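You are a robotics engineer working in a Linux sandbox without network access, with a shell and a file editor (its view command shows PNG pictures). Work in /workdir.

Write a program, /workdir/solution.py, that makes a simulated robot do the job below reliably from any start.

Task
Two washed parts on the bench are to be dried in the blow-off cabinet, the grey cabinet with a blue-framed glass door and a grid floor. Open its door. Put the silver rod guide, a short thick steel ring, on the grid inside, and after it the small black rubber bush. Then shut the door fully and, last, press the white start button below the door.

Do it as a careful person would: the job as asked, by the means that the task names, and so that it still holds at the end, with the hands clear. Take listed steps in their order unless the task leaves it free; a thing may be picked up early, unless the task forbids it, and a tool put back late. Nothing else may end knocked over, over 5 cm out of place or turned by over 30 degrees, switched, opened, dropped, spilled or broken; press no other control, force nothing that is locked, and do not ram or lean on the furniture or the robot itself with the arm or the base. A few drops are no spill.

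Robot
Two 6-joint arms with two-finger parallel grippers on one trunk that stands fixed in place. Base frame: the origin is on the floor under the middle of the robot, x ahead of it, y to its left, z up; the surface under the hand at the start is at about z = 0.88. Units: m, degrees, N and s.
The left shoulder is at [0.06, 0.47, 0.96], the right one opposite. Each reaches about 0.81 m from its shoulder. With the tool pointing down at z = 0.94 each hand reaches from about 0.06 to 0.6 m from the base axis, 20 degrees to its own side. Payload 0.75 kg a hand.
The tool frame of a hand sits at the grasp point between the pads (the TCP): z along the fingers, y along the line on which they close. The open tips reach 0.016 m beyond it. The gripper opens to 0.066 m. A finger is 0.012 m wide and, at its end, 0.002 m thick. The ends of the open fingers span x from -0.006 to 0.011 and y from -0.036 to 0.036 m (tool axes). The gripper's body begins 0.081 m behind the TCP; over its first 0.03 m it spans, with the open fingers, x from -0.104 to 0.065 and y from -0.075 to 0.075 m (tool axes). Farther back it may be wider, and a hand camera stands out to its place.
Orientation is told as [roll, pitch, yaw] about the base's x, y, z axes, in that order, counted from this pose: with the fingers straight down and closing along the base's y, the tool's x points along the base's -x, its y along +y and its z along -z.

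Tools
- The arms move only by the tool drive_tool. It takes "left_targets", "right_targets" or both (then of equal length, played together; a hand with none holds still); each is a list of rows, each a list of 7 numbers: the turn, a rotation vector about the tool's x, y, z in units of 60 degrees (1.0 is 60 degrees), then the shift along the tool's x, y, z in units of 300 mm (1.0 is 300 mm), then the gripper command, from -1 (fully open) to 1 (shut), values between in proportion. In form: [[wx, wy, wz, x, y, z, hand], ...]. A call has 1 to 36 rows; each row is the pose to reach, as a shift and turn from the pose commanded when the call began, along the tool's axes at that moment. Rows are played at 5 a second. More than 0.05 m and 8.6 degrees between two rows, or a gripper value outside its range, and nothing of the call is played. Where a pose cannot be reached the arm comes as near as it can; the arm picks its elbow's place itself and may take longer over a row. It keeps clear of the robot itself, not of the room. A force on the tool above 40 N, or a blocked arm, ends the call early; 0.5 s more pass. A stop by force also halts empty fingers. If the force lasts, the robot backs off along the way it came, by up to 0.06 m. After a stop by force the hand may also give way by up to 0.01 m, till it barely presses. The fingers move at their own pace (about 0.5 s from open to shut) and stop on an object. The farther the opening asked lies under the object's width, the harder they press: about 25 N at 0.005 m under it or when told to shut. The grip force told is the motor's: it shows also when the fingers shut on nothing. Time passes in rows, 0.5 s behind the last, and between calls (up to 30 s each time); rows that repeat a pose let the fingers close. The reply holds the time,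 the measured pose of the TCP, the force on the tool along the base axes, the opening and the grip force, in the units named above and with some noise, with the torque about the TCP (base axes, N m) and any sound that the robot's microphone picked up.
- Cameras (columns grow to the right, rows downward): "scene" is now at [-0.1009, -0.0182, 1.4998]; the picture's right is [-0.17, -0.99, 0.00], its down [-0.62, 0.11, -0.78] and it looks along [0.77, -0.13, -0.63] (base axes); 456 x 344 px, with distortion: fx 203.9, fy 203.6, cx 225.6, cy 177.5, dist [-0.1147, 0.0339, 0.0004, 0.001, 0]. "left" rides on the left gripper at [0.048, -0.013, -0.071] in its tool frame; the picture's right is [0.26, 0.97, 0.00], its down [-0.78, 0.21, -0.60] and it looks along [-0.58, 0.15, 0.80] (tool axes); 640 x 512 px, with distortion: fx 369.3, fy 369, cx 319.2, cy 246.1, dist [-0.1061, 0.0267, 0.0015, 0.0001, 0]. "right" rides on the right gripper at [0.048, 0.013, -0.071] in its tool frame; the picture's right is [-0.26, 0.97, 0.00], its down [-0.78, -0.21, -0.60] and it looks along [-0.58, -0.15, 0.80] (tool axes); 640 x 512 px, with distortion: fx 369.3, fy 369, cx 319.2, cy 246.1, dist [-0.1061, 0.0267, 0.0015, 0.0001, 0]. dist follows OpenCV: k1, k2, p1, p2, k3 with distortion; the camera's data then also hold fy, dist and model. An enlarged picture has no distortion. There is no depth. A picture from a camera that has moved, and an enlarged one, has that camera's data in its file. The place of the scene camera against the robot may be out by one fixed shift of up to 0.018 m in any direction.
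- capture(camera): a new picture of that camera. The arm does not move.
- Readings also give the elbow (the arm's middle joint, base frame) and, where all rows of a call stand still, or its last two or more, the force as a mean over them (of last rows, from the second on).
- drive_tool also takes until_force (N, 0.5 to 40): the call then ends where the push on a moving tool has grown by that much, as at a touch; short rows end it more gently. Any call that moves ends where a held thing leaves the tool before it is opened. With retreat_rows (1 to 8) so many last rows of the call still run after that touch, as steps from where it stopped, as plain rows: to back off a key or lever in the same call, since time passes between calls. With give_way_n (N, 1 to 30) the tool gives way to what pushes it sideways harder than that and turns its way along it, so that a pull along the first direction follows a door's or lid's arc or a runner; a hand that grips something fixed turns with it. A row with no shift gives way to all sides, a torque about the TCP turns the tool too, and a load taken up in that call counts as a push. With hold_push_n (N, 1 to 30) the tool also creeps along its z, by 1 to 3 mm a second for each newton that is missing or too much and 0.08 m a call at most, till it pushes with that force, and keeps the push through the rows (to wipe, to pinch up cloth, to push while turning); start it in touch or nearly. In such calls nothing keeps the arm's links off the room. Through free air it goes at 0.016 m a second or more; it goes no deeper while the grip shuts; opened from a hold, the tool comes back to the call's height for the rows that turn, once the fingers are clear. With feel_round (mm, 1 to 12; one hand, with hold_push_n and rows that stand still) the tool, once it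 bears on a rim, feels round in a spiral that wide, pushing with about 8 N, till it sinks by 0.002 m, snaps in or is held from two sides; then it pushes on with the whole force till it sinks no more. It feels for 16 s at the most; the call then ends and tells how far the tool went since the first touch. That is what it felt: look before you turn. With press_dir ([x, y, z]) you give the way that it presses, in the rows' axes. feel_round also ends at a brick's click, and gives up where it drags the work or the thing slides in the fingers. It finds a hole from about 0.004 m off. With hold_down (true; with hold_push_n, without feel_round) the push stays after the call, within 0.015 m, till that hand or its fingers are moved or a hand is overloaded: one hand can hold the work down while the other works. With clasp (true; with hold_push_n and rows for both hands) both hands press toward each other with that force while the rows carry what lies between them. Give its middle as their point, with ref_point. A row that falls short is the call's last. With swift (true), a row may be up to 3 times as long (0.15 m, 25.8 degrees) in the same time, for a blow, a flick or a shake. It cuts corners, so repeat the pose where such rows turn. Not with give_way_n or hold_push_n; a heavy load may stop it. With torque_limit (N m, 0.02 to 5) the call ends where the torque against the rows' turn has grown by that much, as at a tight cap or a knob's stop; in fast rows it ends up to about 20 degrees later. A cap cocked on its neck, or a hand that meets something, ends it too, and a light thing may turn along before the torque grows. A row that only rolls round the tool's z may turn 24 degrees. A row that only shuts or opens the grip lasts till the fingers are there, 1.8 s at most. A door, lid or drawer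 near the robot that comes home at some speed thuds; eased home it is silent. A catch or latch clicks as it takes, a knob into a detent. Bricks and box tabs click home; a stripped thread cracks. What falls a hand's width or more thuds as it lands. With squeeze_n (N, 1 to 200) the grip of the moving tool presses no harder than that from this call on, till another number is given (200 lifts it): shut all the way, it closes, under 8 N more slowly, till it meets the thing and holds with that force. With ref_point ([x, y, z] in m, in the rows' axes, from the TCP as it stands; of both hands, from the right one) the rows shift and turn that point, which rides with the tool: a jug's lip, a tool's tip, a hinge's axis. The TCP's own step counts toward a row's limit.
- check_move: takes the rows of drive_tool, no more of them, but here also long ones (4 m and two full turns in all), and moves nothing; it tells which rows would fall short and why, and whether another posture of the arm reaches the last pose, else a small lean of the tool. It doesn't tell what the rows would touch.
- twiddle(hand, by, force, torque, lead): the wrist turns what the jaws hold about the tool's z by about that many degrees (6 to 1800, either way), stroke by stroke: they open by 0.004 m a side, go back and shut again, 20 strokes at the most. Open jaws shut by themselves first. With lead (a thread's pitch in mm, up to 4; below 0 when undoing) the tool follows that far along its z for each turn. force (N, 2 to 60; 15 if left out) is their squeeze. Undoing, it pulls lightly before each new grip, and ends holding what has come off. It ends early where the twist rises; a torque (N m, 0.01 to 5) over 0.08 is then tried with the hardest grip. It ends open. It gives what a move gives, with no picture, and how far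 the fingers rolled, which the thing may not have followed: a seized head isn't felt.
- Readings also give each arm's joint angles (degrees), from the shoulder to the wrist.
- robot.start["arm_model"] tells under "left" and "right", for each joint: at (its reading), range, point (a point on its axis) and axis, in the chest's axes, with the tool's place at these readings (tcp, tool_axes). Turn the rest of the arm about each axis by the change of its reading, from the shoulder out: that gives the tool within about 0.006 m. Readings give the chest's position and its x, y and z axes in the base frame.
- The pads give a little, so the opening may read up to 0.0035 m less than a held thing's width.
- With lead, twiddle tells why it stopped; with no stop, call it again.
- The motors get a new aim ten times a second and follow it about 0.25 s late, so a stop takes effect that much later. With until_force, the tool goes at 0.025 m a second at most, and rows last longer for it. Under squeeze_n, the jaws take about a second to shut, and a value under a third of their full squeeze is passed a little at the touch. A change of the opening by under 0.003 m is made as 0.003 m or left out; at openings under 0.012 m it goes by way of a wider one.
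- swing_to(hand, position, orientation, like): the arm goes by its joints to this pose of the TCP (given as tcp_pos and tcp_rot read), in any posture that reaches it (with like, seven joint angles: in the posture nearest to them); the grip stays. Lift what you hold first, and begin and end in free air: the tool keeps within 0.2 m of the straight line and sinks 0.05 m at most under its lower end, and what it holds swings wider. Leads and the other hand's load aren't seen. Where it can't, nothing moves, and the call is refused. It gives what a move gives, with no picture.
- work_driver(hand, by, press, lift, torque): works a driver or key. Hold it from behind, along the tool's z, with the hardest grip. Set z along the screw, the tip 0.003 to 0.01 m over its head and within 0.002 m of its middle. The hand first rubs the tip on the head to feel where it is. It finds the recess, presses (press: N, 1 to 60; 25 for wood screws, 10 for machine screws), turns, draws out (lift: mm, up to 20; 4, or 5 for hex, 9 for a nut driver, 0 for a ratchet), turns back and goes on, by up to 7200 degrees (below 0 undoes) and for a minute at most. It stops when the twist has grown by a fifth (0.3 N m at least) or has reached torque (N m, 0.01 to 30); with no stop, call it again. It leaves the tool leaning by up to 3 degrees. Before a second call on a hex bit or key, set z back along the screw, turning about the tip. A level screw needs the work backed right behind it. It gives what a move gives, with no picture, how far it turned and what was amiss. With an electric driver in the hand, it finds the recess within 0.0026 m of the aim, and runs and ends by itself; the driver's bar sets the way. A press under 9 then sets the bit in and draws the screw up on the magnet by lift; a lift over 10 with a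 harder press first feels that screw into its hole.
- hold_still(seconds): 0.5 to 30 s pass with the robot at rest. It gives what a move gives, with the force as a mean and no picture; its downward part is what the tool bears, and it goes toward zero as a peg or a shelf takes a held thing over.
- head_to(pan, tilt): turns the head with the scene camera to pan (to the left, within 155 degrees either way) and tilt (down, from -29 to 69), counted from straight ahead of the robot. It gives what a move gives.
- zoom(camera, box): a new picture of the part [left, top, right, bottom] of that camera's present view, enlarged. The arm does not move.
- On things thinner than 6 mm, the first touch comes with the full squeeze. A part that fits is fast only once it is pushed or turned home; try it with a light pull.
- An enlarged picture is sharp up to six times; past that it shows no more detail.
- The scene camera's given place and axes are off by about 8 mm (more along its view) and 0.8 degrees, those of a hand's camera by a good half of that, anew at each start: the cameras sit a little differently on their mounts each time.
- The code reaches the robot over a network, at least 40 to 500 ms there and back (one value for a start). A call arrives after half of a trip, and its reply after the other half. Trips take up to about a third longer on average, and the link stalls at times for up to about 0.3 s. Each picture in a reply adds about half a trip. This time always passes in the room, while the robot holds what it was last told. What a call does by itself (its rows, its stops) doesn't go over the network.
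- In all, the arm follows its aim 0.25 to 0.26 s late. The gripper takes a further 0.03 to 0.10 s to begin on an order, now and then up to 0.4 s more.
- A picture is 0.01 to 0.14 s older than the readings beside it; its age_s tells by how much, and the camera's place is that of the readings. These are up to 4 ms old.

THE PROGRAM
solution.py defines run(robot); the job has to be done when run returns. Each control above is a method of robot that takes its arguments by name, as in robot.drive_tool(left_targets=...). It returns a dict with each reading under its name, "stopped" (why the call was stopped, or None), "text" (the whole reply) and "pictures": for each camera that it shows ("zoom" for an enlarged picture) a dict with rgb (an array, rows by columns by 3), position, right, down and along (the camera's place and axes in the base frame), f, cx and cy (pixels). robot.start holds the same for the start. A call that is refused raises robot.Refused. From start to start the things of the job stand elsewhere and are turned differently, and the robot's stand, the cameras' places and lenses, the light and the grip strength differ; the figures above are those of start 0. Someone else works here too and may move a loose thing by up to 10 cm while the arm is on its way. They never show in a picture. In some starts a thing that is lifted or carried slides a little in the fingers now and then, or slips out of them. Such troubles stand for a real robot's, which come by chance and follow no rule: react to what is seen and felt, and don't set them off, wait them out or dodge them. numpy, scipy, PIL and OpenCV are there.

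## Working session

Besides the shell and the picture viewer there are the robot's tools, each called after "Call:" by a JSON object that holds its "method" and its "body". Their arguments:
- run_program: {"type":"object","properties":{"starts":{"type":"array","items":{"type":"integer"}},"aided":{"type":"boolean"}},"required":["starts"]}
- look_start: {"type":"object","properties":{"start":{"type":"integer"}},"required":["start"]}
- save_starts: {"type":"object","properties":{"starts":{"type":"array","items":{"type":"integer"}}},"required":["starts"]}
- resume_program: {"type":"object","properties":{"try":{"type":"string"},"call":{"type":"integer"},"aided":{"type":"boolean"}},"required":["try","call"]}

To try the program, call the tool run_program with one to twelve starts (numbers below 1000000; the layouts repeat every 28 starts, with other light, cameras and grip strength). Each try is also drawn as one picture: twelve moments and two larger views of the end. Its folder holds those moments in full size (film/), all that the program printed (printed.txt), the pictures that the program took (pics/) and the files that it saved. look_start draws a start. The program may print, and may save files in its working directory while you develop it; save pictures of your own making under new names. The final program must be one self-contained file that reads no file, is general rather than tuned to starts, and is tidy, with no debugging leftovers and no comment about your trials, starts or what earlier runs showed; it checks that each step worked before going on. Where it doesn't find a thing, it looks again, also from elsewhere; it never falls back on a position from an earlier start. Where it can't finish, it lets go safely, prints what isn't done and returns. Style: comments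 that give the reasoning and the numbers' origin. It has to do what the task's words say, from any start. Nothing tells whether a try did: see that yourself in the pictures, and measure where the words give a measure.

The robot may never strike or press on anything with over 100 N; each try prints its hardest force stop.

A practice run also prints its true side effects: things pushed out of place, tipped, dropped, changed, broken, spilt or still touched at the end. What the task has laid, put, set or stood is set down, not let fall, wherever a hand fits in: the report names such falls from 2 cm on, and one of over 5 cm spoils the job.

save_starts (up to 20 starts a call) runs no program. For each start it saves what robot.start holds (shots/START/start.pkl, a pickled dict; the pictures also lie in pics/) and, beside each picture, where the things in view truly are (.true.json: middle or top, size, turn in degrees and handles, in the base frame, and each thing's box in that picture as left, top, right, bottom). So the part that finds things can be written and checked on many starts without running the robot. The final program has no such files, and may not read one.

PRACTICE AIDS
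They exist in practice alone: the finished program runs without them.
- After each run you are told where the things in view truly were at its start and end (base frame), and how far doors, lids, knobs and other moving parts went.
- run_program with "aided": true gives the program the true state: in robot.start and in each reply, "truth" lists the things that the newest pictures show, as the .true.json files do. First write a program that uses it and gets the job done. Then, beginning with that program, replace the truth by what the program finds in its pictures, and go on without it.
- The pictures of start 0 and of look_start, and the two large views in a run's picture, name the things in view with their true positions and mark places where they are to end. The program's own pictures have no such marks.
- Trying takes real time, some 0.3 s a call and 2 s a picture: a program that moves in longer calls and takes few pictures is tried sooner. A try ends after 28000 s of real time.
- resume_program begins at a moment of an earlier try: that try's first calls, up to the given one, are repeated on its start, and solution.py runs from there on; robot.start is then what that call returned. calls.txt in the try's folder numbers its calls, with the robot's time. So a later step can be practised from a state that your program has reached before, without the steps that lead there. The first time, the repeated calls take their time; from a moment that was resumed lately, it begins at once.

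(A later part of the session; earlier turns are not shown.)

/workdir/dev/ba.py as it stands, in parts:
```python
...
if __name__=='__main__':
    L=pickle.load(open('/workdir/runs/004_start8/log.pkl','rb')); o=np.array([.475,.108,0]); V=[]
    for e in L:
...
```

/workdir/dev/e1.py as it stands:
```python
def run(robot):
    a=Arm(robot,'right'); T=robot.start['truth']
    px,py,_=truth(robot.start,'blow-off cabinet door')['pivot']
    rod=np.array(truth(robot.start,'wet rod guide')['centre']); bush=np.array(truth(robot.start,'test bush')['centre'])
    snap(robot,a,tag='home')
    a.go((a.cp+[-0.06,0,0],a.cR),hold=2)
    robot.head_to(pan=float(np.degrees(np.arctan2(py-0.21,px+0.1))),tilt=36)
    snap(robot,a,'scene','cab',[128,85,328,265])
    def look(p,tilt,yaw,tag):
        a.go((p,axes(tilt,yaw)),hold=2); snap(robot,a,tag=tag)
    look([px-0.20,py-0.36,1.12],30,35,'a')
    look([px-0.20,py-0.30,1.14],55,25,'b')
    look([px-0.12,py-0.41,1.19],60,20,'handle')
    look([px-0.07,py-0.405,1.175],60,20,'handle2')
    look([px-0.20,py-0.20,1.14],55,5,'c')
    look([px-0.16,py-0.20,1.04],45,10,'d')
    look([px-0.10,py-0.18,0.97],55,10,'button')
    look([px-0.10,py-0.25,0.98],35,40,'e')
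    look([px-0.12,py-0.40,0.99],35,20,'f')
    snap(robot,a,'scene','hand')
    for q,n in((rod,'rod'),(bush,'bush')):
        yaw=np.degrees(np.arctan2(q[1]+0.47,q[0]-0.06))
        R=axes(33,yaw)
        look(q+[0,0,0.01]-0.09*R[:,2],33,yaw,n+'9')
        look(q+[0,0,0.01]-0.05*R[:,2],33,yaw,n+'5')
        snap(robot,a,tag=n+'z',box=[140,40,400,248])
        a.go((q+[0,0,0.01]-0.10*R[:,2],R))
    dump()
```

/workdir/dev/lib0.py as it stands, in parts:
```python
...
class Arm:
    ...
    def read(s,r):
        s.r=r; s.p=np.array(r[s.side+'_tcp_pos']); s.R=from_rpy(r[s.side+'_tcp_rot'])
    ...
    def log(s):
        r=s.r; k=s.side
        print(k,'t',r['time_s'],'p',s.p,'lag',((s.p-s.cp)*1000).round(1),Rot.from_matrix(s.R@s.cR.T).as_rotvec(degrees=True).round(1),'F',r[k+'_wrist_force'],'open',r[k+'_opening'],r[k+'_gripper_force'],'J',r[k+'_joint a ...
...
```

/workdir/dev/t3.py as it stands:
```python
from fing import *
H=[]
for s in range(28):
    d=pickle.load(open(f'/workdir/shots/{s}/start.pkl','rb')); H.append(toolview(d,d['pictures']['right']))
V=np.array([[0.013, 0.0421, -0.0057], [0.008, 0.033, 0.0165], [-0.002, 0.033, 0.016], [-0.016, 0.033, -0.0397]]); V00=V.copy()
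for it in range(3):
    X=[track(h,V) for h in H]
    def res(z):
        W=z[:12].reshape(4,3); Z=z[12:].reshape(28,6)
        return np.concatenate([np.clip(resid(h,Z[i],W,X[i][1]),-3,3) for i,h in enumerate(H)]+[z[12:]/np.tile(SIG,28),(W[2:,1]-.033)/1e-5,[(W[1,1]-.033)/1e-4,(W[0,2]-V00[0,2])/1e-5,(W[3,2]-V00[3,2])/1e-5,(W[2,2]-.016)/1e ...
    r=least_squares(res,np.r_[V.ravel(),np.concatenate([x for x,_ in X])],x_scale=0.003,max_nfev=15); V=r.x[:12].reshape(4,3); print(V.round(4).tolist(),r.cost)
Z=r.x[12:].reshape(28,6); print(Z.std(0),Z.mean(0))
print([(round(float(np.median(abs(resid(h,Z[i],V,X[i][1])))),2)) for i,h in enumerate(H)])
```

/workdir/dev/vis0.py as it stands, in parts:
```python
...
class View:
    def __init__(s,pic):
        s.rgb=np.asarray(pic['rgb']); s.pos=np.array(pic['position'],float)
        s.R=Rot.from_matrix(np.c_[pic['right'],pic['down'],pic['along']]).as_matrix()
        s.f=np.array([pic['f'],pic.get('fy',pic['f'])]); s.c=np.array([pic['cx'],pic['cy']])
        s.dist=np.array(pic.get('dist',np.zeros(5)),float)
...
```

View /workdir/pics/a.png

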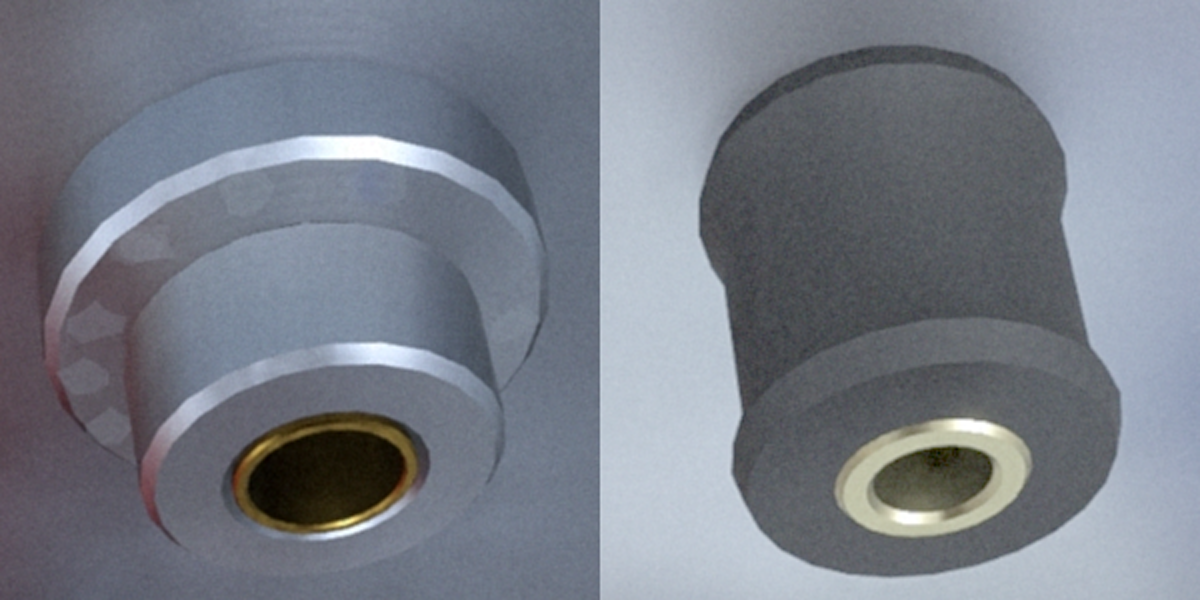

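```bash
cd /workdir/dev; sed -i 's/(W\[2:,1\]-.033)\/1e-5/(W[2:3,1]-.033)\/1e-5/; s/\[-0.016, 0.033, -0.0397\]/[-0.0195, 0.0368, -0.0397]/' t3.py; python3 t3.py
cat > p1_head.py <<'E'
"""Dry the rod guide and the rubber bush in the blow-off cabinet.

The right hand pulls the door ajar by its handle and pushes it wide open, then sets the two parts
on the grid. The left hand swings the door most of the way back, the right hand presses it home
and presses START.

The arms' readings are a centimetre and some degrees off, so every aim is taken by eye: outline
models of the cabinet, the parts and the robot's own fingers are fitted to the edges in the
pictures. Lengths are in metres and angles in degrees throughout.
"""
import itertools

import cv2
import numpy as np
from scipy.ndimage import map_coordinates
from scipy.optimize import least_squares
from scipy.spatial.transform import Rotation

# The cabinet, measured in enlarged pictures. Its frame has the origin on the floor under the
# hinge, x into the cabinet (the shut door's face is x = 0), y to the left and z up.
BENCH_Z = 0.88
BENCH_EDGE_X = -0.165
GRID_Z = 1.012
DOOR = ((0.0, 0.015), (-0.418, 0.002), (1.004, 1.320))      # x, y and z ranges
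WINDOW = ((0.0, 0.015), (-0.373, -0.043), (1.049, 1.275))
PANEL = ((-0.003, 0.0), (-0.308, -0.108), (0.8875, 0.9925))  # the blue plate with the buttons
HANDLE = np.array([-0.038, -0.396, 1.162])                  # middle of the upright 12 mm bar
START_BUTTON = np.array([-0.013, -0.163, 0.915])            # middle of its 22 mm face

# Outline of an open finger as the hand camera sees it, in tool axes: along its upper edge to the
# tip, across the tip and back along the pad. Triangulated from the two mirror-image fingers.
FINGER = np.array([[0.0130, 0.0421, -0.0057], [0.0080, 0.0330, 0.0160],
                   [-0.0020, 0.0330, 0.0160], [-0.0195, 0.0368, -0.0397]])
TIP = np.array([0.003, 0.0, 0.016])     # middle between the fingertips, in tool axes
FULL_OPENING = 0.066


class Failed(Exception):
    """A step could not be done; the text says what was seen or felt."""


# ---------------------------------------------------------------------------------- poses

def frame(position=(0, 0, 0), axes=np.eye(3)):
    pose = np.eye(4)
    pose[:3, :3], pose[:3, 3] = axes, position
    return pose


def turn(axis, *angles):
    return Rotation.from_euler(axis, angles if len(angles) > 1 else angles[0],
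                               degrees=True).as_matrix()


def rotvec(vector):
    return Rotation.from_rotvec(vector, degrees=True).as_matrix()


def rotvec_of(axes):
    return Rotation.from_matrix(axes).as_rotvec(degrees=True)


def apply(pose, points):
    return np.asarray(points, float) @ pose[:3, :3].T + pose[:3, 3]


def unit(vectors):
    return vectors / np.maximum(np.linalg.norm(vectors, axis=-1, keepdims=True), 1e-12)


def shifted(pose, shift):
    return frame(pose[:3, 3] + shift, pose[:3, :3])


def nudged(pose, error):
    """The pose moved by error[:3] and turned about its own origin by error[3:]."""
    return frame(pose[:3, 3] + error[:3], rotvec(error[3:]) @ pose[:3, :3])


def difference(pose, other):
    """The error that nudges `other` onto `pose`."""
    return np.r_[pose[:3, 3] - other[:3, 3], rotvec_of(pose[:3, :3] @ other[:3, :3].T)]


def tool_axes(roll, pitch, yaw):
    return turn("xyz", roll, pitch, yaw) @ np.diag([-1.0, 1.0, -1.0])


def tip_pose(tip, tilt, yaw):
    """Tool pose with the fingertips at `tip`, leaning `tilt` from straight down toward `yaw`."""
    axes = tool_axes(0, -tilt, yaw)
    return frame(np.asarray(tip) - axes @ TIP, axes)


def backed(pose, distance):
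    return shifted(pose, -distance * pose[:3, 2])


def swung(cabinet, angle):
    """Frame of the door when it stands open by `angle`."""
    return cabinet @ frame(axes=turn("z", -angle))


E
cat > p2_vision.py <<'E'
# --------------------------------------------------------------------------------- vision

class View:
    """A picture with its lens and the pose of its camera (x right, y down, z along)."""

    def __init__(self, picture):
        self.rgb = np.asarray(picture["rgb"], np.float32)
        axes = np.column_stack([picture["right"], picture["down"], picture["along"]])
        self.pose = frame(picture["position"], Rotation.from_matrix(axes).as_matrix())
        self.focal = np.array([picture["f"], picture.get("fy", picture["f"])], float)
        self.centre = np.array([picture["cx"], picture["cy"]], float)
        self.distortion = np.array(picture.get("dist", np.zeros(5)), float)
        self.size = np.array(self.rgb.shape[1::-1])
        self.hidden = np.zeros(self.rgb.shape[:2], bool)

    def project(self, points, pose=None):
        pose = self.pose if pose is None else pose
        local = (np.asarray(points, float) - pose[:3, 3]) @ pose[:3, :3]
        # Points behind the camera are thrown far outside the picture.
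        x, y = np.moveaxis(np.where(local[..., 2:] > 0.01, local[..., :2], 1.0)
                           / np.maximum(local[..., 2:], 0.01), -1, 0)
        k1, k2, p1, p2, k3 = self.distortion
        r2 = np.minimum(x * x + y * y, 3.0)
        radial = 1 + r2 * (k1 + r2 * (k2 + r2 * k3))
        return np.stack([x * radial + 2 * p1 * x * y + p2 * (r2 + 2 * x * x),
                         y * radial + 2 * p2 * x * y + p1 * (r2 + 2 * y * y)],
                        -1) * self.focal + self.centre

    def normals(self, points, along, outward, pose=None):
        """Pixels of edge points and the unit normals there that point out of the thing."""
        pixels = self.project(points, pose)
        tangent = self.project(points + 0.001 * along, pose) - pixels
        normal = unit(tangent[..., ::-1] * [1, -1])
        side = ((self.project(points + 0.001 * outward, pose) - pixels) * normal).sum(-1)
        return pixels, normal * np.where(side < 0, -1, 1)[..., None]

    def pixels_per_metre(self, point):
        return self.focal[0] / max((point - self.pose[:3, 3]) @ self.pose[:3, 2], 0.02)

    def masked(self, image):
        return np.where(self.hidden, np.nan, image)

    def blueness(self):
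        """About 0.35 on the blue paint and under 0.12 on grey, however bright the light is."""
        rgb = cv2.GaussianBlur(self.rgb, (0, 0), 0.8)
        return self.masked((rgb[..., 2] - rgb[..., :2].mean(-1)) / (rgb.sum(-1) + 30))

    def log_brightness(self, blur=1.0):
        return self.masked(np.log(cv2.GaussianBlur(self.rgb.max(-1), (0, 0), blur) + 15))


def sample(image, pixels):
    """The image's values at these pixels; NaN outside it."""
    return map_coordinates(image, [pixels[..., 1], pixels[..., 0]], order=1, cval=np.nan)


def contrast(image, pixels, normals, gap):
    """How much the image falls from `gap` pixels inside each edge point to as far outside."""
    return np.nan_to_num(sample(image, pixels - gap * normals)
                         - sample(image, pixels + gap * normals))


def fit_edges(image, outline, start, spread, reaches, least_step, signed=True):
    """Adjust the parameters of outline(x) -> (pixels, normals) till it lies on the image's edges.

    `spread` tells how far each parameter may be from zero, `reaches` how many pixels to search
    in each round. Returns the parameters and which points found an edge within 1.5 pixels.
    """
    x, spread = np.array(start, float), np.array(spread, float)
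    for reach in reaches:
        pixels, normals = outline(x)
        offsets = np.arange(-reach, reach + 0.1, 0.25)
        steps = contrast(image, pixels[:, None] + offsets[:, None] * normals[:, None],
                         normals[:, None], 1.5)
        steps = steps if signed else np.abs(steps)
        # Of two like edges the nearer one is the likelier.
        best = (steps * (1 - 0.5 * (offsets / (reach + 1)) ** 2)).argmax(1)
        found = steps[np.arange(len(best)), best] > least_step
        edges = pixels + offsets[best, None] * normals

        def misses(x):
            return ((outline(x)[0] - edges) * normals).sum(1)

        # Far out, misses count little, so that strays cannot pull the fit away.
        scale = max(1.0, reach / 5)

        def residuals(x):
            miss = misses(x)[found] / scale
            return np.r_[miss / (1 + miss ** 2) ** 0.3, x / spread]

        x = least_squares(residuals, x, x_scale=spread, max_nfev=12).x
    return x, found & (np.abs(misses(x)) < 1.5)


def plate_edges(ranges, count, sign=1):
    """Points round a plate's front, its thickness, and the directions along and out of it."""
    (x0, x1), (y0, y1), (z0, z1) = ranges
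    corners = np.array([[x0, y0, z0], [x0, y1, z0], [x0, y1, z1], [x0, y0, z1]])
    sides = np.roll(corners, -1, 0) - corners
    shares = np.linspace(0.04, 0.96, count)[:, None]
    points = np.vstack([corner + shares * side for corner, side in zip(corners, sides)])
    along = np.repeat(unit(sides), count, 0)
    return np.stack([points, np.tile([x1 - x0, 0, 0], (len(points), 1)), along,
                     sign * np.cross(along, [1, 0, 0])])


DOOR_EDGES = np.concatenate([plate_edges(DOOR, 28), plate_edges(WINDOW, 28, -1)], 1)
PANEL_EDGES = plate_edges(PANEL, 18)


def blue_outline(view, plates, camera=None):
    """Borders of blue plates, given as (edges, frame), as (pixels, normals) in the view."""
    points, depth, along, outward = np.concatenate(
        [edges @ pose[:3, :3].T + np.eye(4)[0, :, None, None] * pose[:3, 3]
         for edges, pose in plates], 1)
    front, normals = view.normals(points, along, outward, camera)
    back = view.project(points + depth, camera)
    # A plate is blue on its sides too, so the border is its front or its back edge,
    # whichever stands out farther.
    return np.where((((back - front) * normals).sum(1) > 0)[:, None], back, front), normals


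def cabinet_outline(view, cabinet, angle, camera=None):
    return blue_outline(view, [(DOOR_EDGES, swung(cabinet, angle)), (PANEL_EDGES, cabinet)],
                        camera)


def blue_support(blue, outline, gap):
    """Share of an outline that has blue inside and none outside (a step of 0.15 counts fully)."""
    return np.clip(contrast(blue, *outline, gap) / 0.15, -1, 1).mean()


def search_cabinet(view):
    """Rough pose of the shut cabinet anywhere within the arms' reach, and its support."""
    blue = view.blueness()
    poses = [frame([x, y, 0], turn("z", yaw))
             for x in np.arange(0.30, 0.70, 0.02) for y in np.arange(-0.2, 0.5, 0.015)
             for yaw in (-16, -8, 0, 8, 16)]
    # Frame bars are 45 mm wide; looking 15 mm to each side bridges the grid's steps.
    scores = [blue_support(blue, blue_outline(view, [(DOOR_EDGES[:, ::4], pose)]),
                           0.015 * view.pixels_per_metre(apply(pose, HANDLE))) for pose in poses]
    return poses[np.argmax(scores)], max(scores)


def fit_cabinet(view, cabinet):
    """Fit the shut cabinet. Returns its pose, the camera's true pose and the share that fits.

    The cabinet stands level on a bench of known height, so what the picture says against that
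    is put down to the camera's height and lean.
    """
    def unpack(x):
        return nudged(cabinet, np.r_[x[:2], 0, 0, 0, x[2]]), \
            nudged(view.pose, np.r_[0, 0, x[3:], 0])

    def outline(x):
        pose, camera = unpack(x)
        return cabinet_outline(view, pose, 0, camera)

    reach = 0.025 * view.pixels_per_metre(apply(cabinet, HANDLE))
    x, fits = fit_edges(view.blueness(), outline, np.zeros(6), [0.05, 0.05, 8, 0.015, 1, 1],
                        (reach, reach, reach / 2, reach / 4, 2, 2), 0.07)
    return *unpack(x), fits.mean()


def fit_door(view, cabinet, angles):
    """Which of these angles the door stands at, refined, and the share of its outline that fits."""
    blue = view.blueness()
    gap = max(2.0, 0.006 * view.pixels_per_metre(apply(cabinet, HANDLE)))
    rough = max(angles, key=lambda angle: blue_support(
        blue, blue_outline(view, [(DOOR_EDGES, swung(cabinet, angle))]), gap))
    # The camera's pose may yield a little; the fixed panel and the hinge side hold it in place.
    x, fits = fit_edges(
        blue, lambda x: cabinet_outline(view, cabinet, rough + x[0], nudged(view.pose, x[1:])),
        np.zeros(7), [5, 0.002, 0.002, 0.002, 0.15, 0.15, 0.15], (2 * gap, gap, 2, 2), 0.07)
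    return rough + x[0], fits[:DOOR_EDGES.shape[1]].mean()


def fit_camera(view, cabinet, angle, angle_spread):
    """True pose of a hand camera and the door's angle from the blue edges; and how many fit."""
    def outline(x):
        return cabinet_outline(view, cabinet, angle + x[6], nudged(view.pose, x[:6]))

    # The hand may be 6 degrees off, which is 40 pixels: too far for edges to find each other,
    # so the best plain shift of the outline in the picture is looked for first.
    blue = view.blueness()
    pixels, normals = outline(np.zeros(7))
    shifts = np.mgrid[-64:65:4, -64:65:4].reshape(2, -1).T
    scores = np.clip(contrast(blue, pixels + shifts[:, None], normals, 9) / 0.15, -1, 1).sum(1)
    right, down = np.degrees(shifts[scores.argmax()] / view.focal)
    start = np.r_[0, 0, 0, view.pose[:3, :3] @ [down, -right, 0], 0]
    x, fits = fit_edges(blue, outline, start, [0.012] * 3 + [3] * 3 + [angle_spread],
                        (30, 20, 12, 6, 3, 2), 0.07)
    return nudged(view.pose, x[:6]), angle + x[6], int(fits.sum())


def fit_mount(view):
    """True pose of a hand camera in its tool frame, from the outline of the open fingers.

    view.pose is the nominal pose in the tool frame. Also returns the share that fits.
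    """
    points, along, outward = [], [], []
    for corners in (FINGER, FINGER * [1, -1, 1]):
        for a, b, count, out in zip(corners, corners[1:], (14, 6, 14),
                                    ([1, 0, 0], [0, 0, 1], [-1, 0, 0])):
            points += [a + share * (b - a) for share in np.linspace(0.15, 0.85, count)]
            along += [unit(b - a)] * count
            outward += [out] * count
    edges = np.array(points), np.array(along), np.array(outward)

    def outline(x):
        return view.normals(*edges, nudged(view.pose, x))

    darkness = -view.log_brightness()
    pixels, normals = outline(np.zeros(6))
    shifts = np.mgrid[-60:61:3, -60:61:3].reshape(2, -1).T
    scores = np.clip(contrast(darkness, pixels + shifts[:, None], normals, 7), -0.5, 0.5).sum(1)
    shift = shifts[scores.argmax()] / view.pixels_per_metre(TIP)
    x, fits = fit_edges(darkness, outline, np.r_[-view.pose[:3, :2] @ shift, 0, 0, 0],
                        [0.003] * 3 + [0.35] * 3, (16, 8, 4, 3), 0.2)
    return nudged(view.pose, x), fits.mean()


class Part:
    """A round part: a stack of cylinders (radius, bottom, top) with a bore through it."""

    def __init__(self, name, stack, bore, dark, tip_height):
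        self.name, self.stack, self.bore, self.dark = name, stack, bore, dark
        self.tip_height = tip_height    # where the fingertips hold it, above its foot
        self.radius = max(radius for radius, _, _ in stack)
        self.height = stack[-1][2]

    def standing(self, place, floor):
        """Its frame (origin in its middle, z along its axis) when it stands upright."""
        return frame([place[0], place[1], floor + self.height / 2])

    def fallen(self, place, floor):
        """Its frames upside down and lying on its side, where it leans on its two end rims."""
        first, last = self.stack[0], self.stack[-1]
        lean = np.arctan2(first[0] - last[0], last[2] - first[2])
        middle = first[0] * np.cos(lean) - (self.height / 2 - first[2]) * np.sin(lean)
        return [self.standing(place, floor) @ frame(axes=turn("x", 180))] + [
            frame([place[0], place[1], floor + middle], turn("yz", 90 + np.degrees(lean), yaw))
            for yaw in range(0, 360, 20)]

    def edges(self, eye):
        """Its edges as seen from `eye`, in its own frame: points, tangents, outward directions."""
        eye = eye + [0, 0, self.height / 2]
        bearing = np.arctan2(eye[1], eye[0])
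        angles = bearing + np.radians(np.arange(0, 360, 12))
        radial = np.column_stack([np.cos(angles), np.sin(angles), 0 * angles])
        up = np.array([0.0, 0.0, 1.0])
        rims = [(radius, z, radial) for radius, *ends in self.stack for z in ends]
        rims += [(radius, z, radial[::2]) for radius in self.bore for z in (0, self.height)]
        rows = [(radius * out + z * up, np.cross(up, out), out)
                for radius, z, outs in rims for out in outs]
        for radius, bottom, top in self.stack:
            graze = np.arccos(min(1.0, radius / max(np.hypot(*eye[:2]), 1e-6)))
            for angle in (bearing - graze, bearing + graze):
                out = np.array([np.cos(angle), np.sin(angle), 0])
                rows += [(radius * out + z * up, up, out)
                         for z in np.arange(bottom + 0.002, top - 0.001, 0.003)]
        points, along, outward = np.array(rows).transpose(1, 0, 2)
        # An edge is hidden where the sight line to it passes through the part.
        sight = points[:, None] + np.arange(0.001, 0.04, 0.001)[:, None] * unit(eye - points)[:, None]
        off_axis, z = np.hypot(sight[..., 0], sight[..., 1]), sight[..., 2]
        seen = ~np.any([(off_axis < radius - 1e-4) & (z > bottom) & (z < top)
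                        for radius, bottom, top in self.stack], (0, 2))
        return points[seen] - [0, 0, self.height / 2], along[seen], outward[seen]

    def edges_at(self, pose, view):
        points, along, outward = self.edges(apply(np.linalg.inv(pose), view.pose[:3, 3]))
        return apply(pose, points), along @ pose[:3, :3].T, outward @ pose[:3, :3].T


GUIDE = Part("rod guide", [(0.0205, 0, 0.008), (0.0135, 0.008, 0.022)], (0.0055, 0.007),
             False, 0.0135)
BUSH = Part("rubber bush", [(0.016, 0, 0.002), (0.0140, 0.002, 0.027), (0.016, 0.027, 0.030)],
            (0.005, 0.0075), True, 0.011)


E
cat > t4.py <<'E'
exec(open('p1_head.py').read()+open('p2_vision.py').read())
import pickle,json,time
np.set_printoptions(precision=4,suppress=True,linewidth=170)
E=[]
for s in range(0,28):
    d=pickle.load(open(f'/workdir/shots/{s}/start.pkl','rb')); T=json.load(open(f'/workdir/shots/{s}/pics/000_scene.true.json'))['things']
    piv=np.array(next(t for t in T if t['name']=='blow-off cabinet door')['pivot'])
    t=time.time(); v=View(d['pictures']['scene']); c,sc=search_cabinet(v); t1=time.time()-t; c2,cam,sh=fit_cabinet(v,c)
    h=View(d['pictures']['right']); tool=frame(d['right_tcp_pos'],tool_axes(*d['right_tcp_rot'])); h.pose=np.linalg.inv(tool)@h.pose
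    m,f=fit_mount(h); e=difference(m,h.pose)
    E.append(np.r_[(c2[:2,3]-piv[:2])*1000,rotvec_of(c2[:3,:3])[2]])
    print(s,round(t1,1),round(sc,2),E[-1].round(1),round(sh,2),'mount',round(f,2),(e[:3]*1000).round(1),e[3:].round(1))
print(np.mean(E,0),np.std(E,0))
E
python3 t4.py
```

```text
[[0.0123, 0.0422, -0.0057], [0.0077, 0.0331, 0.0162], [-0.0025, 0.033, 0.016], [-0.021, 0.0377, -0.0397]] 226.1254392466643
[[0.0123, 0.0421, -0.0057], [0.0077, 0.0331, 0.0162], [-0.0025, 0.033, 0.016], [-0.021, 0.0377, -0.0397]] 216.32474227019688
[[0.0123, 0.0422, -0.0057], [0.0077, 0.0331, 0.0162], [-0.0025, 0.033, 0.016], [-0.0211, 0.0378, -0.0397]] 206.55575749290466
[0.003  0.0033 0.0036 0.0044 0.0034 0.0109] [-0.     -0.0005 -0.0018 -0.0001 -0.0003 -0.0003]
[0.02, 0.02, 0.04, 0.07, 0.01, 0.03, 0.04, 0.02, 0.04, 0.26, 0.03, 0.03, 0.03, 0.08, 0.05, 0.29, 0.09, 0.11, 0.08, 0.35, 0.03, 0.06, 0.14, 0.06, 0.1, 0.32, 0.07, 0.05]
0 0.9 1.0 [ 1.4  0.2 -0.2] 0.93 mount 1.0 [ 2.1  1.7 -0.9] [-0.4  0.2  0.2]
1 0.9 0.98 [1.5 5.5 0. ] 0.9 mount 0.97 [ 1.6 -0.2 -1.1] [-0.7  0.1  0.4]
2 0.9 0.98 [-20.    3.3  -0.6] 0.91 mount 0.97 [-0.8 -7.   3.7] [-0.1  0.4  0.3]
3 0.9 0.97 [-11.1 -11.8  -0.7] 0.88 mount 0.96 [-3.4  0.2 -5.5] [-0.4 -0.1 -0. ]
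4 0.9 0.99 [15.3 18.5 -0.2] 0.94 mount 0.99 [-4.9  0.   1.3] [ 0.1  0.  -0.4]
5 0.9 0.98 [ 7.4 19.4  1. ] 0.89 mount 0.96 [-0.1 -4.4 -1.8] [-0.1  0.2 -0.2]
6 0.9 0.98 [-5.9 20.5 -0. ] 0.89 mount 1.0 [-2.1  0.6  1. ] [-0.1  0.  -0.1]
7 0.9 0.96 [18.7 14.5  0.3] 0.92 mount 0.99 [-1.3 -3.  -1.9] [ 0.1  0.2 -0.4]
8 0.9 1.0 [ 3.4  1.9 -0.3] 0.92 mount 0.99 [ 5.   2.7 -5.9] [-0.2  0.3  0.1]
9 0.9 0.98 [11.1  9.4  0.7] 0.9 mount 0.82 [ 3.7 -0.7  0.4] [ 0.3  0.  -1.1]
10 0.9 0.99 [-12.4   1.   -0.8] 0.89 mount 0.96 [ 4.6 -5.7 -2.2] [-0.2  0.1  0.2]
11 0.9 0.97 [12.6 -2.7  0.1] 0.91 mount 0.99 [-2.6 -0.9 -6. ] [-0.3  0.2  0.1]
12 0.9 1.0 [-18.2  -2.4   0.2] 0.92 mount 0.96 [-1.9  1.7 -6.5] [-0.2 -0.  -0.2]
13 0.9 0.97 [-2.1 -7.  -0.8] 0.9 mount 0.96 [-3.   4.9  2.4] [-0.4 -0.2  0.1]
14 0.9 1.0 [ -2.3 -13.5   0.3] 0.9 mount 0.96 [ 1.2 -3.7 -9.9] [-0.2 -0.1  0.2]
15 1.0 0.96 [ 5.1 -5.6  0.6] 0.92 mount 0.81 [ 6.9 -5.8 -1.2] [ 0.5  0.  -1. ]
16 0.9 0.98 [-14.8 -10.   -0.2] 0.89 mount 0.96 [-3.2 -1.3  3.6] [-0.1  0.1  0.2]
17 0.9 0.99 [-2.4  0.9 -0.5] 0.9 mount 0.93 [-0.6  3.3 -3.5] [-0.8 -0.2  0.5]
18 0.9 0.97 [12.5  3.6  0.4] 0.9 mount 0.97 [-2.2 -0.5 -0.1] [-0.5  0.1  0.2]
19 0.9 1.0 [ 2.4 -3.2 -0.1] 0.93 mount 0.85 [ 3.9 -1.2  0.3] [ 0.5  0.1 -1.7]
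20 0.9 0.97 [  9.6 -10.8  -0.3] 0.92 mount 1.0 [-3.5 -5.4  5.7] [-0.5  0.2  0.3]
21 0.9 0.99 [17.5 -6.6  0.1] 0.94 mount 0.94 [ 0.7  2.  -7.1] [-0.1  0.2 -0.1]
22 0.9 0.95 [14.5  6.2  0.5] 0.9 mount 0.91 [ 3.  -4.2  0.5] [0.1 0.2 0.1]
23 0.9 0.98 [10.5  3.1 -1.2] 0.9 mount 0.96 [-0.7  2.7  0.3] [-0.1  0.2 -0.1]
24 0.9 0.99 [-7.4 -4.8 -0.2] 0.91 mount 0.96 [ 4.  -1.2 -2.8] [0.1 0.3 0.5]
25 0.9 0.99 [4.4 8.1 0.5] 0.89 mount 0.71 [-1.6 -2.1  1.7] [-0.   0.1 -0.8]
26 0.9 0.92 [  7.8 -12.   -0.5] 0.93 mount 0.97 [-2.  -1.  -0.2] [-0.2  0.3  0.3]
27 0.9 0.99 [-7.2 -6.7 -0.4] 0.91 mount 0.96 [ 1.3  3.7 -3.5] [-0.2  0.2 -0. ]
[ 1.86    0.6793 -0.0834] [10.6952  9.4507  0.4983]
```

```bash
cd /workdir/dev; python3 - <<'E'
s=open('p1_head.py').read()
s=s.replace("""FINGER = np.array([[0.0130, 0.0421, -0.0057], [0.0080, 0.0330, 0.0160],
                   [-0.0020, 0.0330, 0.0160], [-0.0195, 0.0368, -0.0397]])""","""FINGER = np.array([[0.0123, 0.0422, -0.0057], [0.0077, 0.0331, 0.0162],
                   [-0.0025, 0.0330, 0.0160], [-0.0210, 0.0377, -0.0397]])""").replace("TIP = np.array([0.003,","TIP = np.array([0.0026,")
open('p1_head.py','w').write(s)
E
cat > t5.py <<'E'
exec(open('p1_head.py').read()+open('p2_vision.py').read())
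import pickle,json,time
np.set_printoptions(precision=4,suppress=True,linewidth=170)
tiles=[]
for s in range(0,28):
    d=pickle.load(open(f'/workdir/shots/{s}/start.pkl','rb'))
    h=View(d['pictures']['right']); tool=frame(d['right_tcp_pos'],tool_axes(*d['right_tcp_rot'])); h.pose=np.linalg.inv(tool)@h.pose
    m,f=fit_mount(h); e=difference(m,h.pose); print(s,round(f,2),(e[:3]*1000).round(1),e[3:].round(1),end=' | ')
    if f<0.9:
        im=(255*(h.rgb/255.)**0.55).astype(np.uint8)
        for F in(FINGER,FINGER*[1,-1,1]): cv2.polylines(im,[h.project(np.vstack([np.linspace(a,b,5) for a,b in zip(F,F[1:])]),m).round().astype(np.int32)],False,(255,0,0),1)
        tiles.append(im[100:450,100:560])
if tiles: cv2.imwrite('/workdir/pics/a.png',np.hstack(tiles[:4])[...,::-1])
E
python3 t5.py
```

```text
0 1.0 [ 1.9  2.3 -1. ] [-0.1  0.   0.3] | 1 0.96 [ 1.5  0.3 -1.1] [-0.5 -0.   0.5] | 2 0.97 [-1.  -6.7  3.6] [0.1 0.2 0.4] | 3 0.97 [-3.6  0.6 -5.6] [-0.3 -0.2  0. ] | 4 1.0 [-4.9  0.5  1.4] [ 0.3 -0.3 -0.3] | 5 0.96 [-0.2 -4.2 -2. ] [-0.   0.  -0.1] | 6 0.99 [-2.4  1.3  0.9] [ 0.2 -0.   0. ] | 7 1.0 [-1.5 -2.8 -2. ] [ 0.1  0.1 -0.4] | 8 0.99 [ 4.8  3.2 -6.2] [-0.   0.2  0.2] | 9 0.87 [ 3.5 -0.8 -0.2] [ 0.2  0.1 -1.1] | 10 0.96 [ 4.5 -5.3 -2.2] [-0.1 -0.2  0.3] | 11 0.99 [-2.8 -0.5 -6.3] [-0.2  0.1  0.1] | 12 0.97 [-2.1  2.3 -6.6] [ 0.  -0.2 -0.1] | 13 0.96 [-3.3  5.7  2.4] [-0.1 -0.4  0.3] | 14 0.94 [  1.   -3.3 -10.2] [-0.1 -0.2  0.3] | 15 0.85 [ 6.5 -6.2 -1.7] [ 0.2  0.1 -1.1] | 16 0.94 [-3.3 -0.7  3.6] [ 0.2 -0.2  0.4] | 17 0.94 [-0.9  3.5 -3.7] [-0.7 -0.2  0.6] | 18 0.99 [-2.3 -0.  -0.1] [-0.3 -0.1  0.3] | 19 0.91 [ 3.6 -1.2 -0.4] [ 0.3  0.1 -1.7] | 20 1.0 [-3.6 -5.1  5.7] [-0.4 -0.1  0.4] | 21 0.99 [ 0.4  2.3 -7.4] [0.  0.2 0. ] | 22 0.93 [ 3.  -3.7  0.4] [ 0.2 -0.1  0.3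] | 23 0.96 [-0.9  3.4  0.3] [0.2 0.  0. ] | 24 0.96 [ 3.9 -0.7 -2.9] [0.2 0.1 0.6] | 25 0.71 [-1.9 -1.7  1. ] [ 0.3  0.2 -0.8] | 26 0.99 [-2.3 -0.5 -0.4] [0.  0.2 0.5] | 27 0.96 [ 1.1  4.4 -3.5] [0.1 0.  0.1] | 
```

View /workdir/pics/a.png

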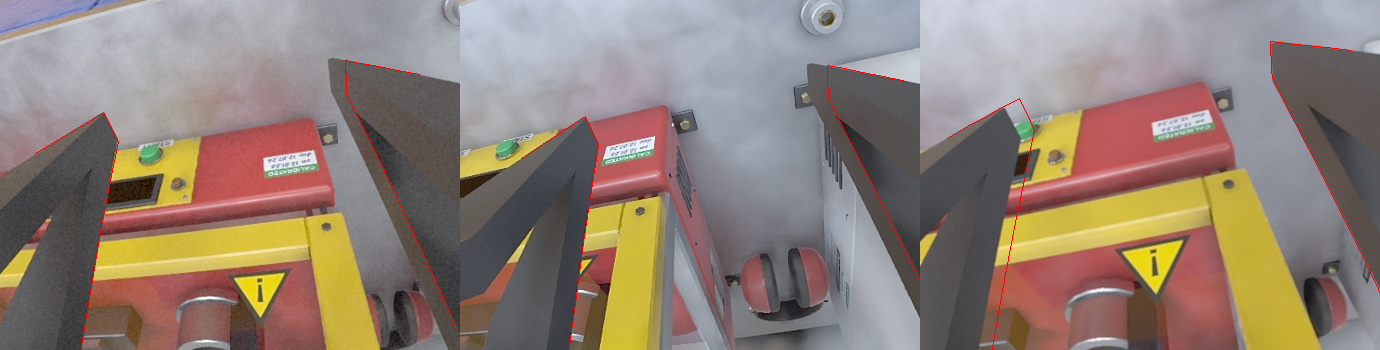

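```bash
cd /workdir/dev; python3 - <<'E'
s=open('p2_vision.py').read()
old=s[s.index("    darkness = -view.log_brightness()"):s.index("    return nudged(view.pose, x), fits.mean()")]
new='''    # The mount is up to 12 mm off each way; try them all roughly before fitting.
    darkness = -view.log_brightness()
    shifts = np.mgrid[-60:61:3, -60:61:3].reshape(2, -1).T
    tries = []
    for depth in np.arange(-0.012, 0.0121, 0.003):
        ahead = depth * view.pose[:3, 2]
        pixels, normals = outline(np.r_[ahead, 0, 0, 0])
        scores = np.clip(contrast(darkness, pixels + shifts[:, None], normals, 4), -1, 1).sum(1)
        aside = view.pose[:3, :2] @ shifts[scores.argmax()] / view.pixels_per_metre(TIP - ahead)
        tries.append((scores.max(), tuple(ahead - aside)))
    x, fits = fit_edges(darkness, outline, [*max(tries)[1], 0, 0, 0],
                        [0.003] * 3 + [0.35] * 3, (8, 5, 3), 0.2)
'''
s=s.replace(old,new)
s+='''def edge_field(view, blur):
    """Edge direction at each pixel as (cos 2a, sin 2a), weighted from 0 (none) to 1 (clear).

    Polished steel mirrors the bench, so its edges are faint and of either sign: only their
    direction is used, and anything well above the picture's grain counts as an edge.
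    """
    smooth = cv2.GaussianBlur(view.rgb, (0, 0), blur)
    gx, gy = cv2.Sobel(smooth, -1, 1, 0) / 8, cv2.Sobel(smooth, -1, 0, 1) / 8
    power = (gx * gx + gy * gy).sum(-1)
    floor = max(12 * np.percentile(power, 30), (2.0 / blur) ** 2)
    return [view.masked(cv2.GaussianBlur(term.sum(-1) / (power + floor), (0, 0), 0.6 * blur))
            for term in (gx * gx - gy * gy, 2 * gx * gy)]


def edge_support(field, pixels, normals):
    nx, ny = normals[..., 0], normals[..., 1]
    return np.nan_to_num(sample(field[0], pixels) * (nx * nx - ny * ny)
                         + sample(field[1], pixels) * 2 * nx * ny).mean(-1)


def shade(view, part, poses):
    """Brightness of the part's body over that of its surroundings, for each pose."""
    image = view.log_brightness()
    centres = poses[:, :3, 3]
    angles = np.radians(np.arange(0, 360, 30))
    ring = np.column_stack([np.cos(angles), np.sin(angles)]) @ view.pose[:3, :2].T
    inner, outer = (np.median(np.nan_to_num(
        sample(image, view.project(centres[:, None] + radius * ring)), nan=blank), 1)
        for radius, blank in ((0.011, 4.5), (0.028, 4.5)))
    return np.exp(inner - outer)


def match_part(view, part, centre, reach, floor, fallen=False):
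    """Best pose of the part within `reach` (in x and y) of `centre` on a level floor; its score."""
    # Blur and grid go together: one millimetre or so, but no finer than the pixels.
    scale = view.pixels_per_metre(np.r_[centre[:2], floor])
    field = edge_field(view, max(0.8, 0.0005 * scale))
    best = (0.0, None)
    # The part looks alike within a 60 mm tile, so one outline is slid over each tile.
    tiles = [np.arange(-r, r, 0.06) + min(r, 0.03) for r in np.broadcast_to(reach, 2)]
    half = np.minimum(reach, 0.03) * np.ones(2)
    slides = np.array([[x, y, 0] for x in np.arange(-half[0], half[0], 0.0015)
                       for y in np.arange(-half[1], half[1], 0.0015)])
    for offset in itertools.product(*tiles):
        place = np.add(centre[:2], offset)
        pixel = view.project(np.r_[place, floor])
        if np.any(pixel < -0.04 * scale) or np.any(pixel > view.size + 0.04 * scale):
            continue
        poses = np.array([frame(np.r_[place, floor + part.height / 2] + s) for s in slides])
        # Black rubber is under 0.6 of the bench's brightness, steel about as bright as it.
        likely = slides[(shade(view, part, poses) < 0.65) == part.dark]
        if not len(likely):
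            continue
        for pose in part.fallen(place, floor) if fallen else [part.standing(place, floor)]:
            points, along, outward = part.edges_at(pose, view)
            scores = edge_support(field, view.project(points + likely[:, None]),
                                  view.normals(points, along, outward)[1])
            if scores.max() > best[0]:
                best = (scores.max(), shifted(pose, likely[scores.argmax()]))
    return best[1], best[0]


def refine_part(view, part, pose, height_spread):
    """Fit the part's place in all three directions; its size in the picture gives the range."""
    points, along, outward = part.edges_at(pose, view)
    reach = max(2.0, 0.0015 * view.pixels_per_metre(pose[:3, 3]))
    x, _ = fit_edges(view.log_brightness(0.8), lambda x: view.normals(points + x, along, outward),
                     np.zeros(3), [0.02, 0.02, height_spread], (reach, reach, reach / 2), 0.04,
                     signed=False)
    return shifted(pose, x)


'''
open('p2_vision.py','w').write(s)
E
python3 t5.py | tr '|' '\n' | awk '{printf "%s ",$2}'; echo
cat > t6.py <<'E'
exec(open('p1_head.py').read()+open('p2_vision.py').read())
import pickle,json,time
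np.set_printoptions(precision=4,suppress=True,linewidth=170)
L=pickle.load(open('/workdir/runs/004_start8/log.pkl','rb')); cab=frame([.475,.108,0])
tr={'rod':np.array([0.435, -0.425, 0.891]),'bush':np.array([0.394, -0.268, 0.895])}
FING=[np.array([[0,320],[200,200],[228,235],[185,512],[0,512]]),np.array([[420,145],[640,170],[640,512],[560,512],[420,195]])]
tiles=[]
for e in L:
    v=View(e['pic']); d=e['read']; tool=frame(d['right_tcp_pos'],tool_axes(*d['right_tcp_rot']))
    if e['tag']=='home':
        v.pose=np.linalg.inv(tool)@v.pose; mount,_=fit_mount(v); fix=np.linalg.inv(v.pose)@mount; continue
    if e['cam']=='scene':
        if e['tag']=='cab':
            c,cam,sh=fit_cabinet(v,cab); v.pose=cab@np.linalg.inv(c)@cam
            for n,P in(('rod',GUIDE),('bush',BUSH)):
                t=time.time(); p,s=match_part(v,P,np.array([.43,-.3]),[.12,.3],.88); print('scene',n,(p[:3,3]-tr[n])*1000,s,time.time()-t,(refine_part(v,P,p,.001)[:3,3]-tr[n])*1000)
        continue
    v.pose=v.pose@fix
    if v.distortion[0]:
        m=np.zeros(v.hidden.shape,np.uint8); cv2.fillPoly(m,FING,1); v.hidden=cv2.dilate(m,np.ones((15,15)))>0
        cam,ang,n=fit_camera(v,cab,0,0.01); er=difference(cam@np.linalg.inv(mount),tool); print(e['tag'],n,(er[:3]*1000).round(1),er[3:].round(1))
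    for n,P in(('rod',GUIDE),('bush',BUSH)):
        if e['tag'].startswith(n):
            v.pose=nudged(tool,np.array([-.007,-.002,0,1.8,1,1.3]))@mount
            t=time.time(); p,s=match_part(v,P,tr[n],.03,.88); q=refine_part(v,P,p,.01); print('   ',e['tag'],((p[:3,3]-tr[n])*1000).round(1),round(s,2),round(time.time()-t,2),((q[:3,3]-tr[n])*1000).round(1))
            if e['tag'][-1]=='z':
                im=cv2.resize((255*(v.rgb/255.)**0.6).astype(np.uint8),None,fx=2,fy=2,interpolation=cv2.INTER_CUBIC)
                uv=v.project(P.edges_at(q,v)[0])*2+.5
                for u in uv: cv2.circle(im,tuple(u.round().astype(int)),2,(255,0,0),-1)
                c=uv.mean(0).astype(int); tiles.append(im[c[1]-300:c[1]+300,c[0]-300:c[0]+300])
cv2.imwrite('/workdir/pics/a.png',np.hstack(tiles)[...,::-1])
E
python3 t6.py
```

```text
1.0 0.96 0.97 0.97 1.0 0.96 0.99 1.0 0.99 0.97 0.96 0.99 0.97 0.96 0.94 0.96 0.94 0.78 0.99 1.0 1.0 0.99 0.93 0.96 0.96 0.96 0.99 0.96  
scene rod [-3.5  2.   0. ] 0.48437301192943916 1.7603862285614014 [-2.1015  2.2823 -0.0261]
scene bush [-1.5 -0.5  0. ] 0.6645836503687879 0.7710433006286621 [-1.5024 -0.0865 -0.1845]
a 93 [-0.2  0.1 10.2] [2.3 2.1 1.2]
b 137 [-9.4 -0.5  0.5] [1.1 1.4 1.8]
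handle 88 [-7.9  1.   7.1] [1.6 0.5 0.7]
handle2 56 [-8.4 -0.7  4.9] [ 1.7 -0.2  0.3]
c 136 [-8.2  0.8 -0.6] [0.6 2.3 1.7]
d 72 [-11.6   0.8  -2.5] [1.4 1.4 1.3]
button 53 [-10.2   0.5  -5.5] [0.8 1.4 0.3]
e 90 [-6.6  0.1  3.6] [ 2.4 -0.2 -0. ]
f 49 [-6.1  1.1  4.9] [ 1.4  0.4 -0.2]
rod9 0 [ 0.3 -0.6 -0.2] [-0.2 -0.  -0. ]
    rod9 [-16.5   1.5   0. ] 0.57 0.12 [-11.8   2.2  -3.6]
rod5 0 [ 0.2 -0.1 -0.5] [ 0.1  0.  -0. ]
    rod5 [-12.    1.5   0. ] 0.49 0.12 [-6.4  1.8 -4.6]
    rodz [-10.5   1.5   0. ] 0.53 0.12 [-7.   1.8 -3.7]
bush9 55 [-5.5  0.9  6.7] [ 1.2 -0.4 -0.8]
    bush9 [-15.  -6.   0.] 0.58 0.11 [-6.3 -0.9 -8.4]
bush5 46 [-1.4 -4.3  1.5] [ 1.9 -1.6  1. ]
    bush5 [-12.  -3.   0.] 0.54 0.11 [-6.  -0.4 -6.1]
    bushz [-10.5  -3.    0. ] 0.54 0.1 [-4.7  0.3 -6.1]
```

View /workdir/pics/a.png

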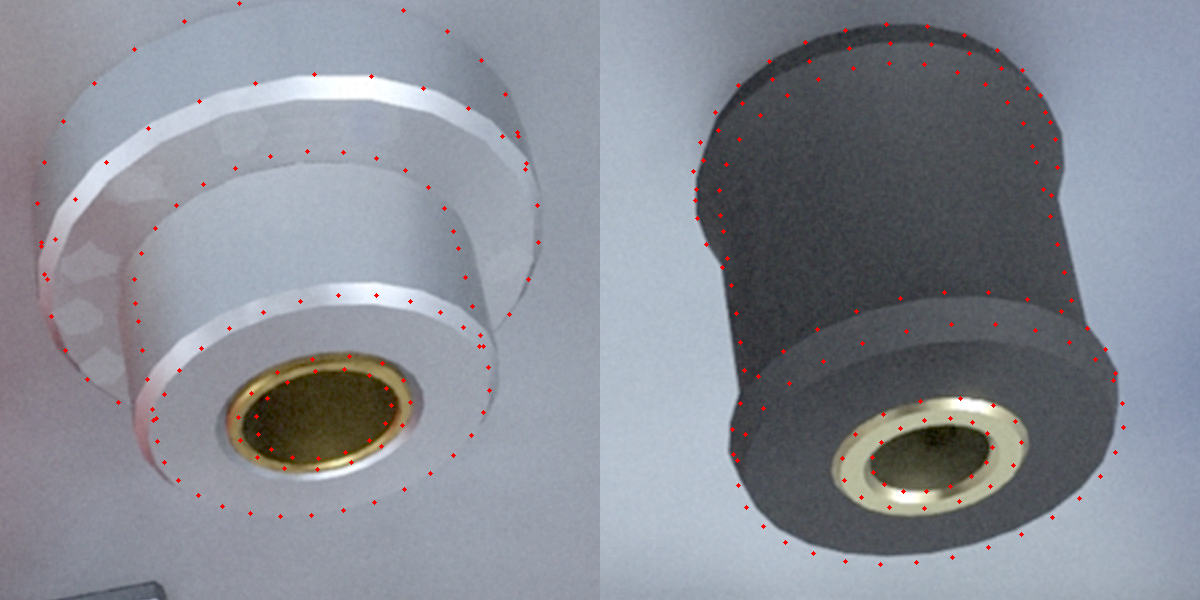

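```bash
cd /workdir/dev; python3 - <<'E'
s=open('p2_vision.py').read()
a=s.index("class Part:"); b=s.index("    def edges_at(")
new='''class Part:
    """A round part with a brass-lined bore, given by its profile [(radius, height), ...]."""

    def __init__(self, name, profile, bore, dark, tip_height):
        self.name, self.profile, self.bore, self.dark = name, np.array(profile), bore, dark
        self.tip_height = tip_height    # where the fingertips hold it, above its foot
        self.radius, self.height = self.profile.max(0)

    def standing(self, place, floor):
        """Its frame (origin in its middle, z along its axis) when it stands upright."""
        return frame([place[0], place[1], floor + self.height / 2])

    def fallen(self, place, floor):
        """Its frames upside down and on its side, where it leans on the rims of its two ends."""
        (r0, z0), (r1, z1) = self.profile[1], self.profile[-2]
        lean = np.arctan2(r0 - r1, z1 - z0)
        middle = r0 * np.cos(lean) - (self.height / 2 - z0) * np.sin(lean)
        return [self.standing(place, floor) @ frame(axes=turn("x", 180))] + [
            frame([place[0], place[1], floor + middle], turn("yz", 90 + np.degrees(lean), yaw))
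            for yaw in range(0, 360, 20)]

    def edges(self, eye):
        """Its edges as seen from `eye`, in its own frame: points, tangents, outward directions."""
        eye = eye + [0, 0, self.height / 2]
        bearing = np.arctan2(eye[1], eye[0])
        angles = bearing + np.radians(np.arange(0, 360, 12))
        radial = np.column_stack([np.cos(angles), np.sin(angles), 0 * angles])
        up = np.array([0.0, 0.0, 1.0])
        rims = [*self.profile, *itertools.product(self.bore, (0, self.height))]
        rows = [(radius * out + z * up, np.cross(up, out), out)
                for radius, z in rims for out in radial]
        for (radius, bottom), (_, top) in zip(self.profile, self.profile[1:]):
            graze = np.arccos(min(1.0, radius / max(np.hypot(*eye[:2]), 1e-6)))
            for angle in (bearing - graze, bearing + graze):
                out = np.array([np.cos(angle), np.sin(angle), 0])
                rows += [(radius * out + z * up, up, out)
                         for z in np.arange(bottom + 0.002, top - 0.002, 0.002)]
        points, along, outward = np.array(rows).transpose(1, 0, 2)
        # An edge is hidden where the sight line to it passes through the part.
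        steps = np.arange(0.0005, 0.04, 0.001)[:, None]
        sight = points[:, None] + steps * unit(eye - points)[:, None]
        girth = np.interp(sight[..., 2], self.profile[:, 1], self.profile[:, 0], 0, 0)
        seen = (np.hypot(sight[..., 0], sight[..., 1]) > girth - 1e-4).all(1)
        return points[seen] - [0, 0, self.height / 2], along[seen], outward[seen]

'''
s=s[:a]+new+s[b:]
a=s.index("GUIDE = "); b=s.index("def edge_field")
s=s[:a]+'''GUIDE = Part("rod guide", [(0.0205, 0), (0.0205, 0.007), (0.0195, 0.008), (0.0145, 0.008),
                           (0.0145, 0.021), (0.0135, 0.022)], (0.0062, 0.0072), False, 0.0135)
BUSH = Part("rubber bush", [(0.0148, 0), (0.016, 0.0025), (0.0143, 0.006), (0.0143, 0.024),
                            (0.016, 0.0275), (0.0148, 0.030)], (0.005, 0.0075), True, 0.011)


'''+s[b:]
open('p2_vision.py','w').write(s)
E
python3 t6.py | tail -9
```

```text
    rod9 [-16.5   1.5   0. ] 0.58 0.15 [-11.5   2.1  -4. ]
rod5 0 [ 0.2 -0.1 -0.5] [ 0.1  0.  -0. ]
    rod5 [-12.    1.5   0. ] 0.53 0.15 [-5.4  1.7 -5.2]
    rodz [-10.5   1.5   0. ] 0.56 0.16 [-6.7  1.6 -3.5]
bush9 55 [-5.5  0.9  6.7] [ 1.2 -0.4 -0.8]
    bush9 [-13.5  -4.5   0. ] 0.64 0.11 [-8.2 -1.9 -5.5]
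bush5 46 [-1.4 -4.3  1.5] [ 1.9 -1.6  1. ]
    bush5 [-12.  -3.   0.] 0.6 0.12 [-7.2 -1.  -4.3]
    bushz [-12.  -3.   0.] 0.62 0.12 [-7.9 -1.2 -3.4]
```

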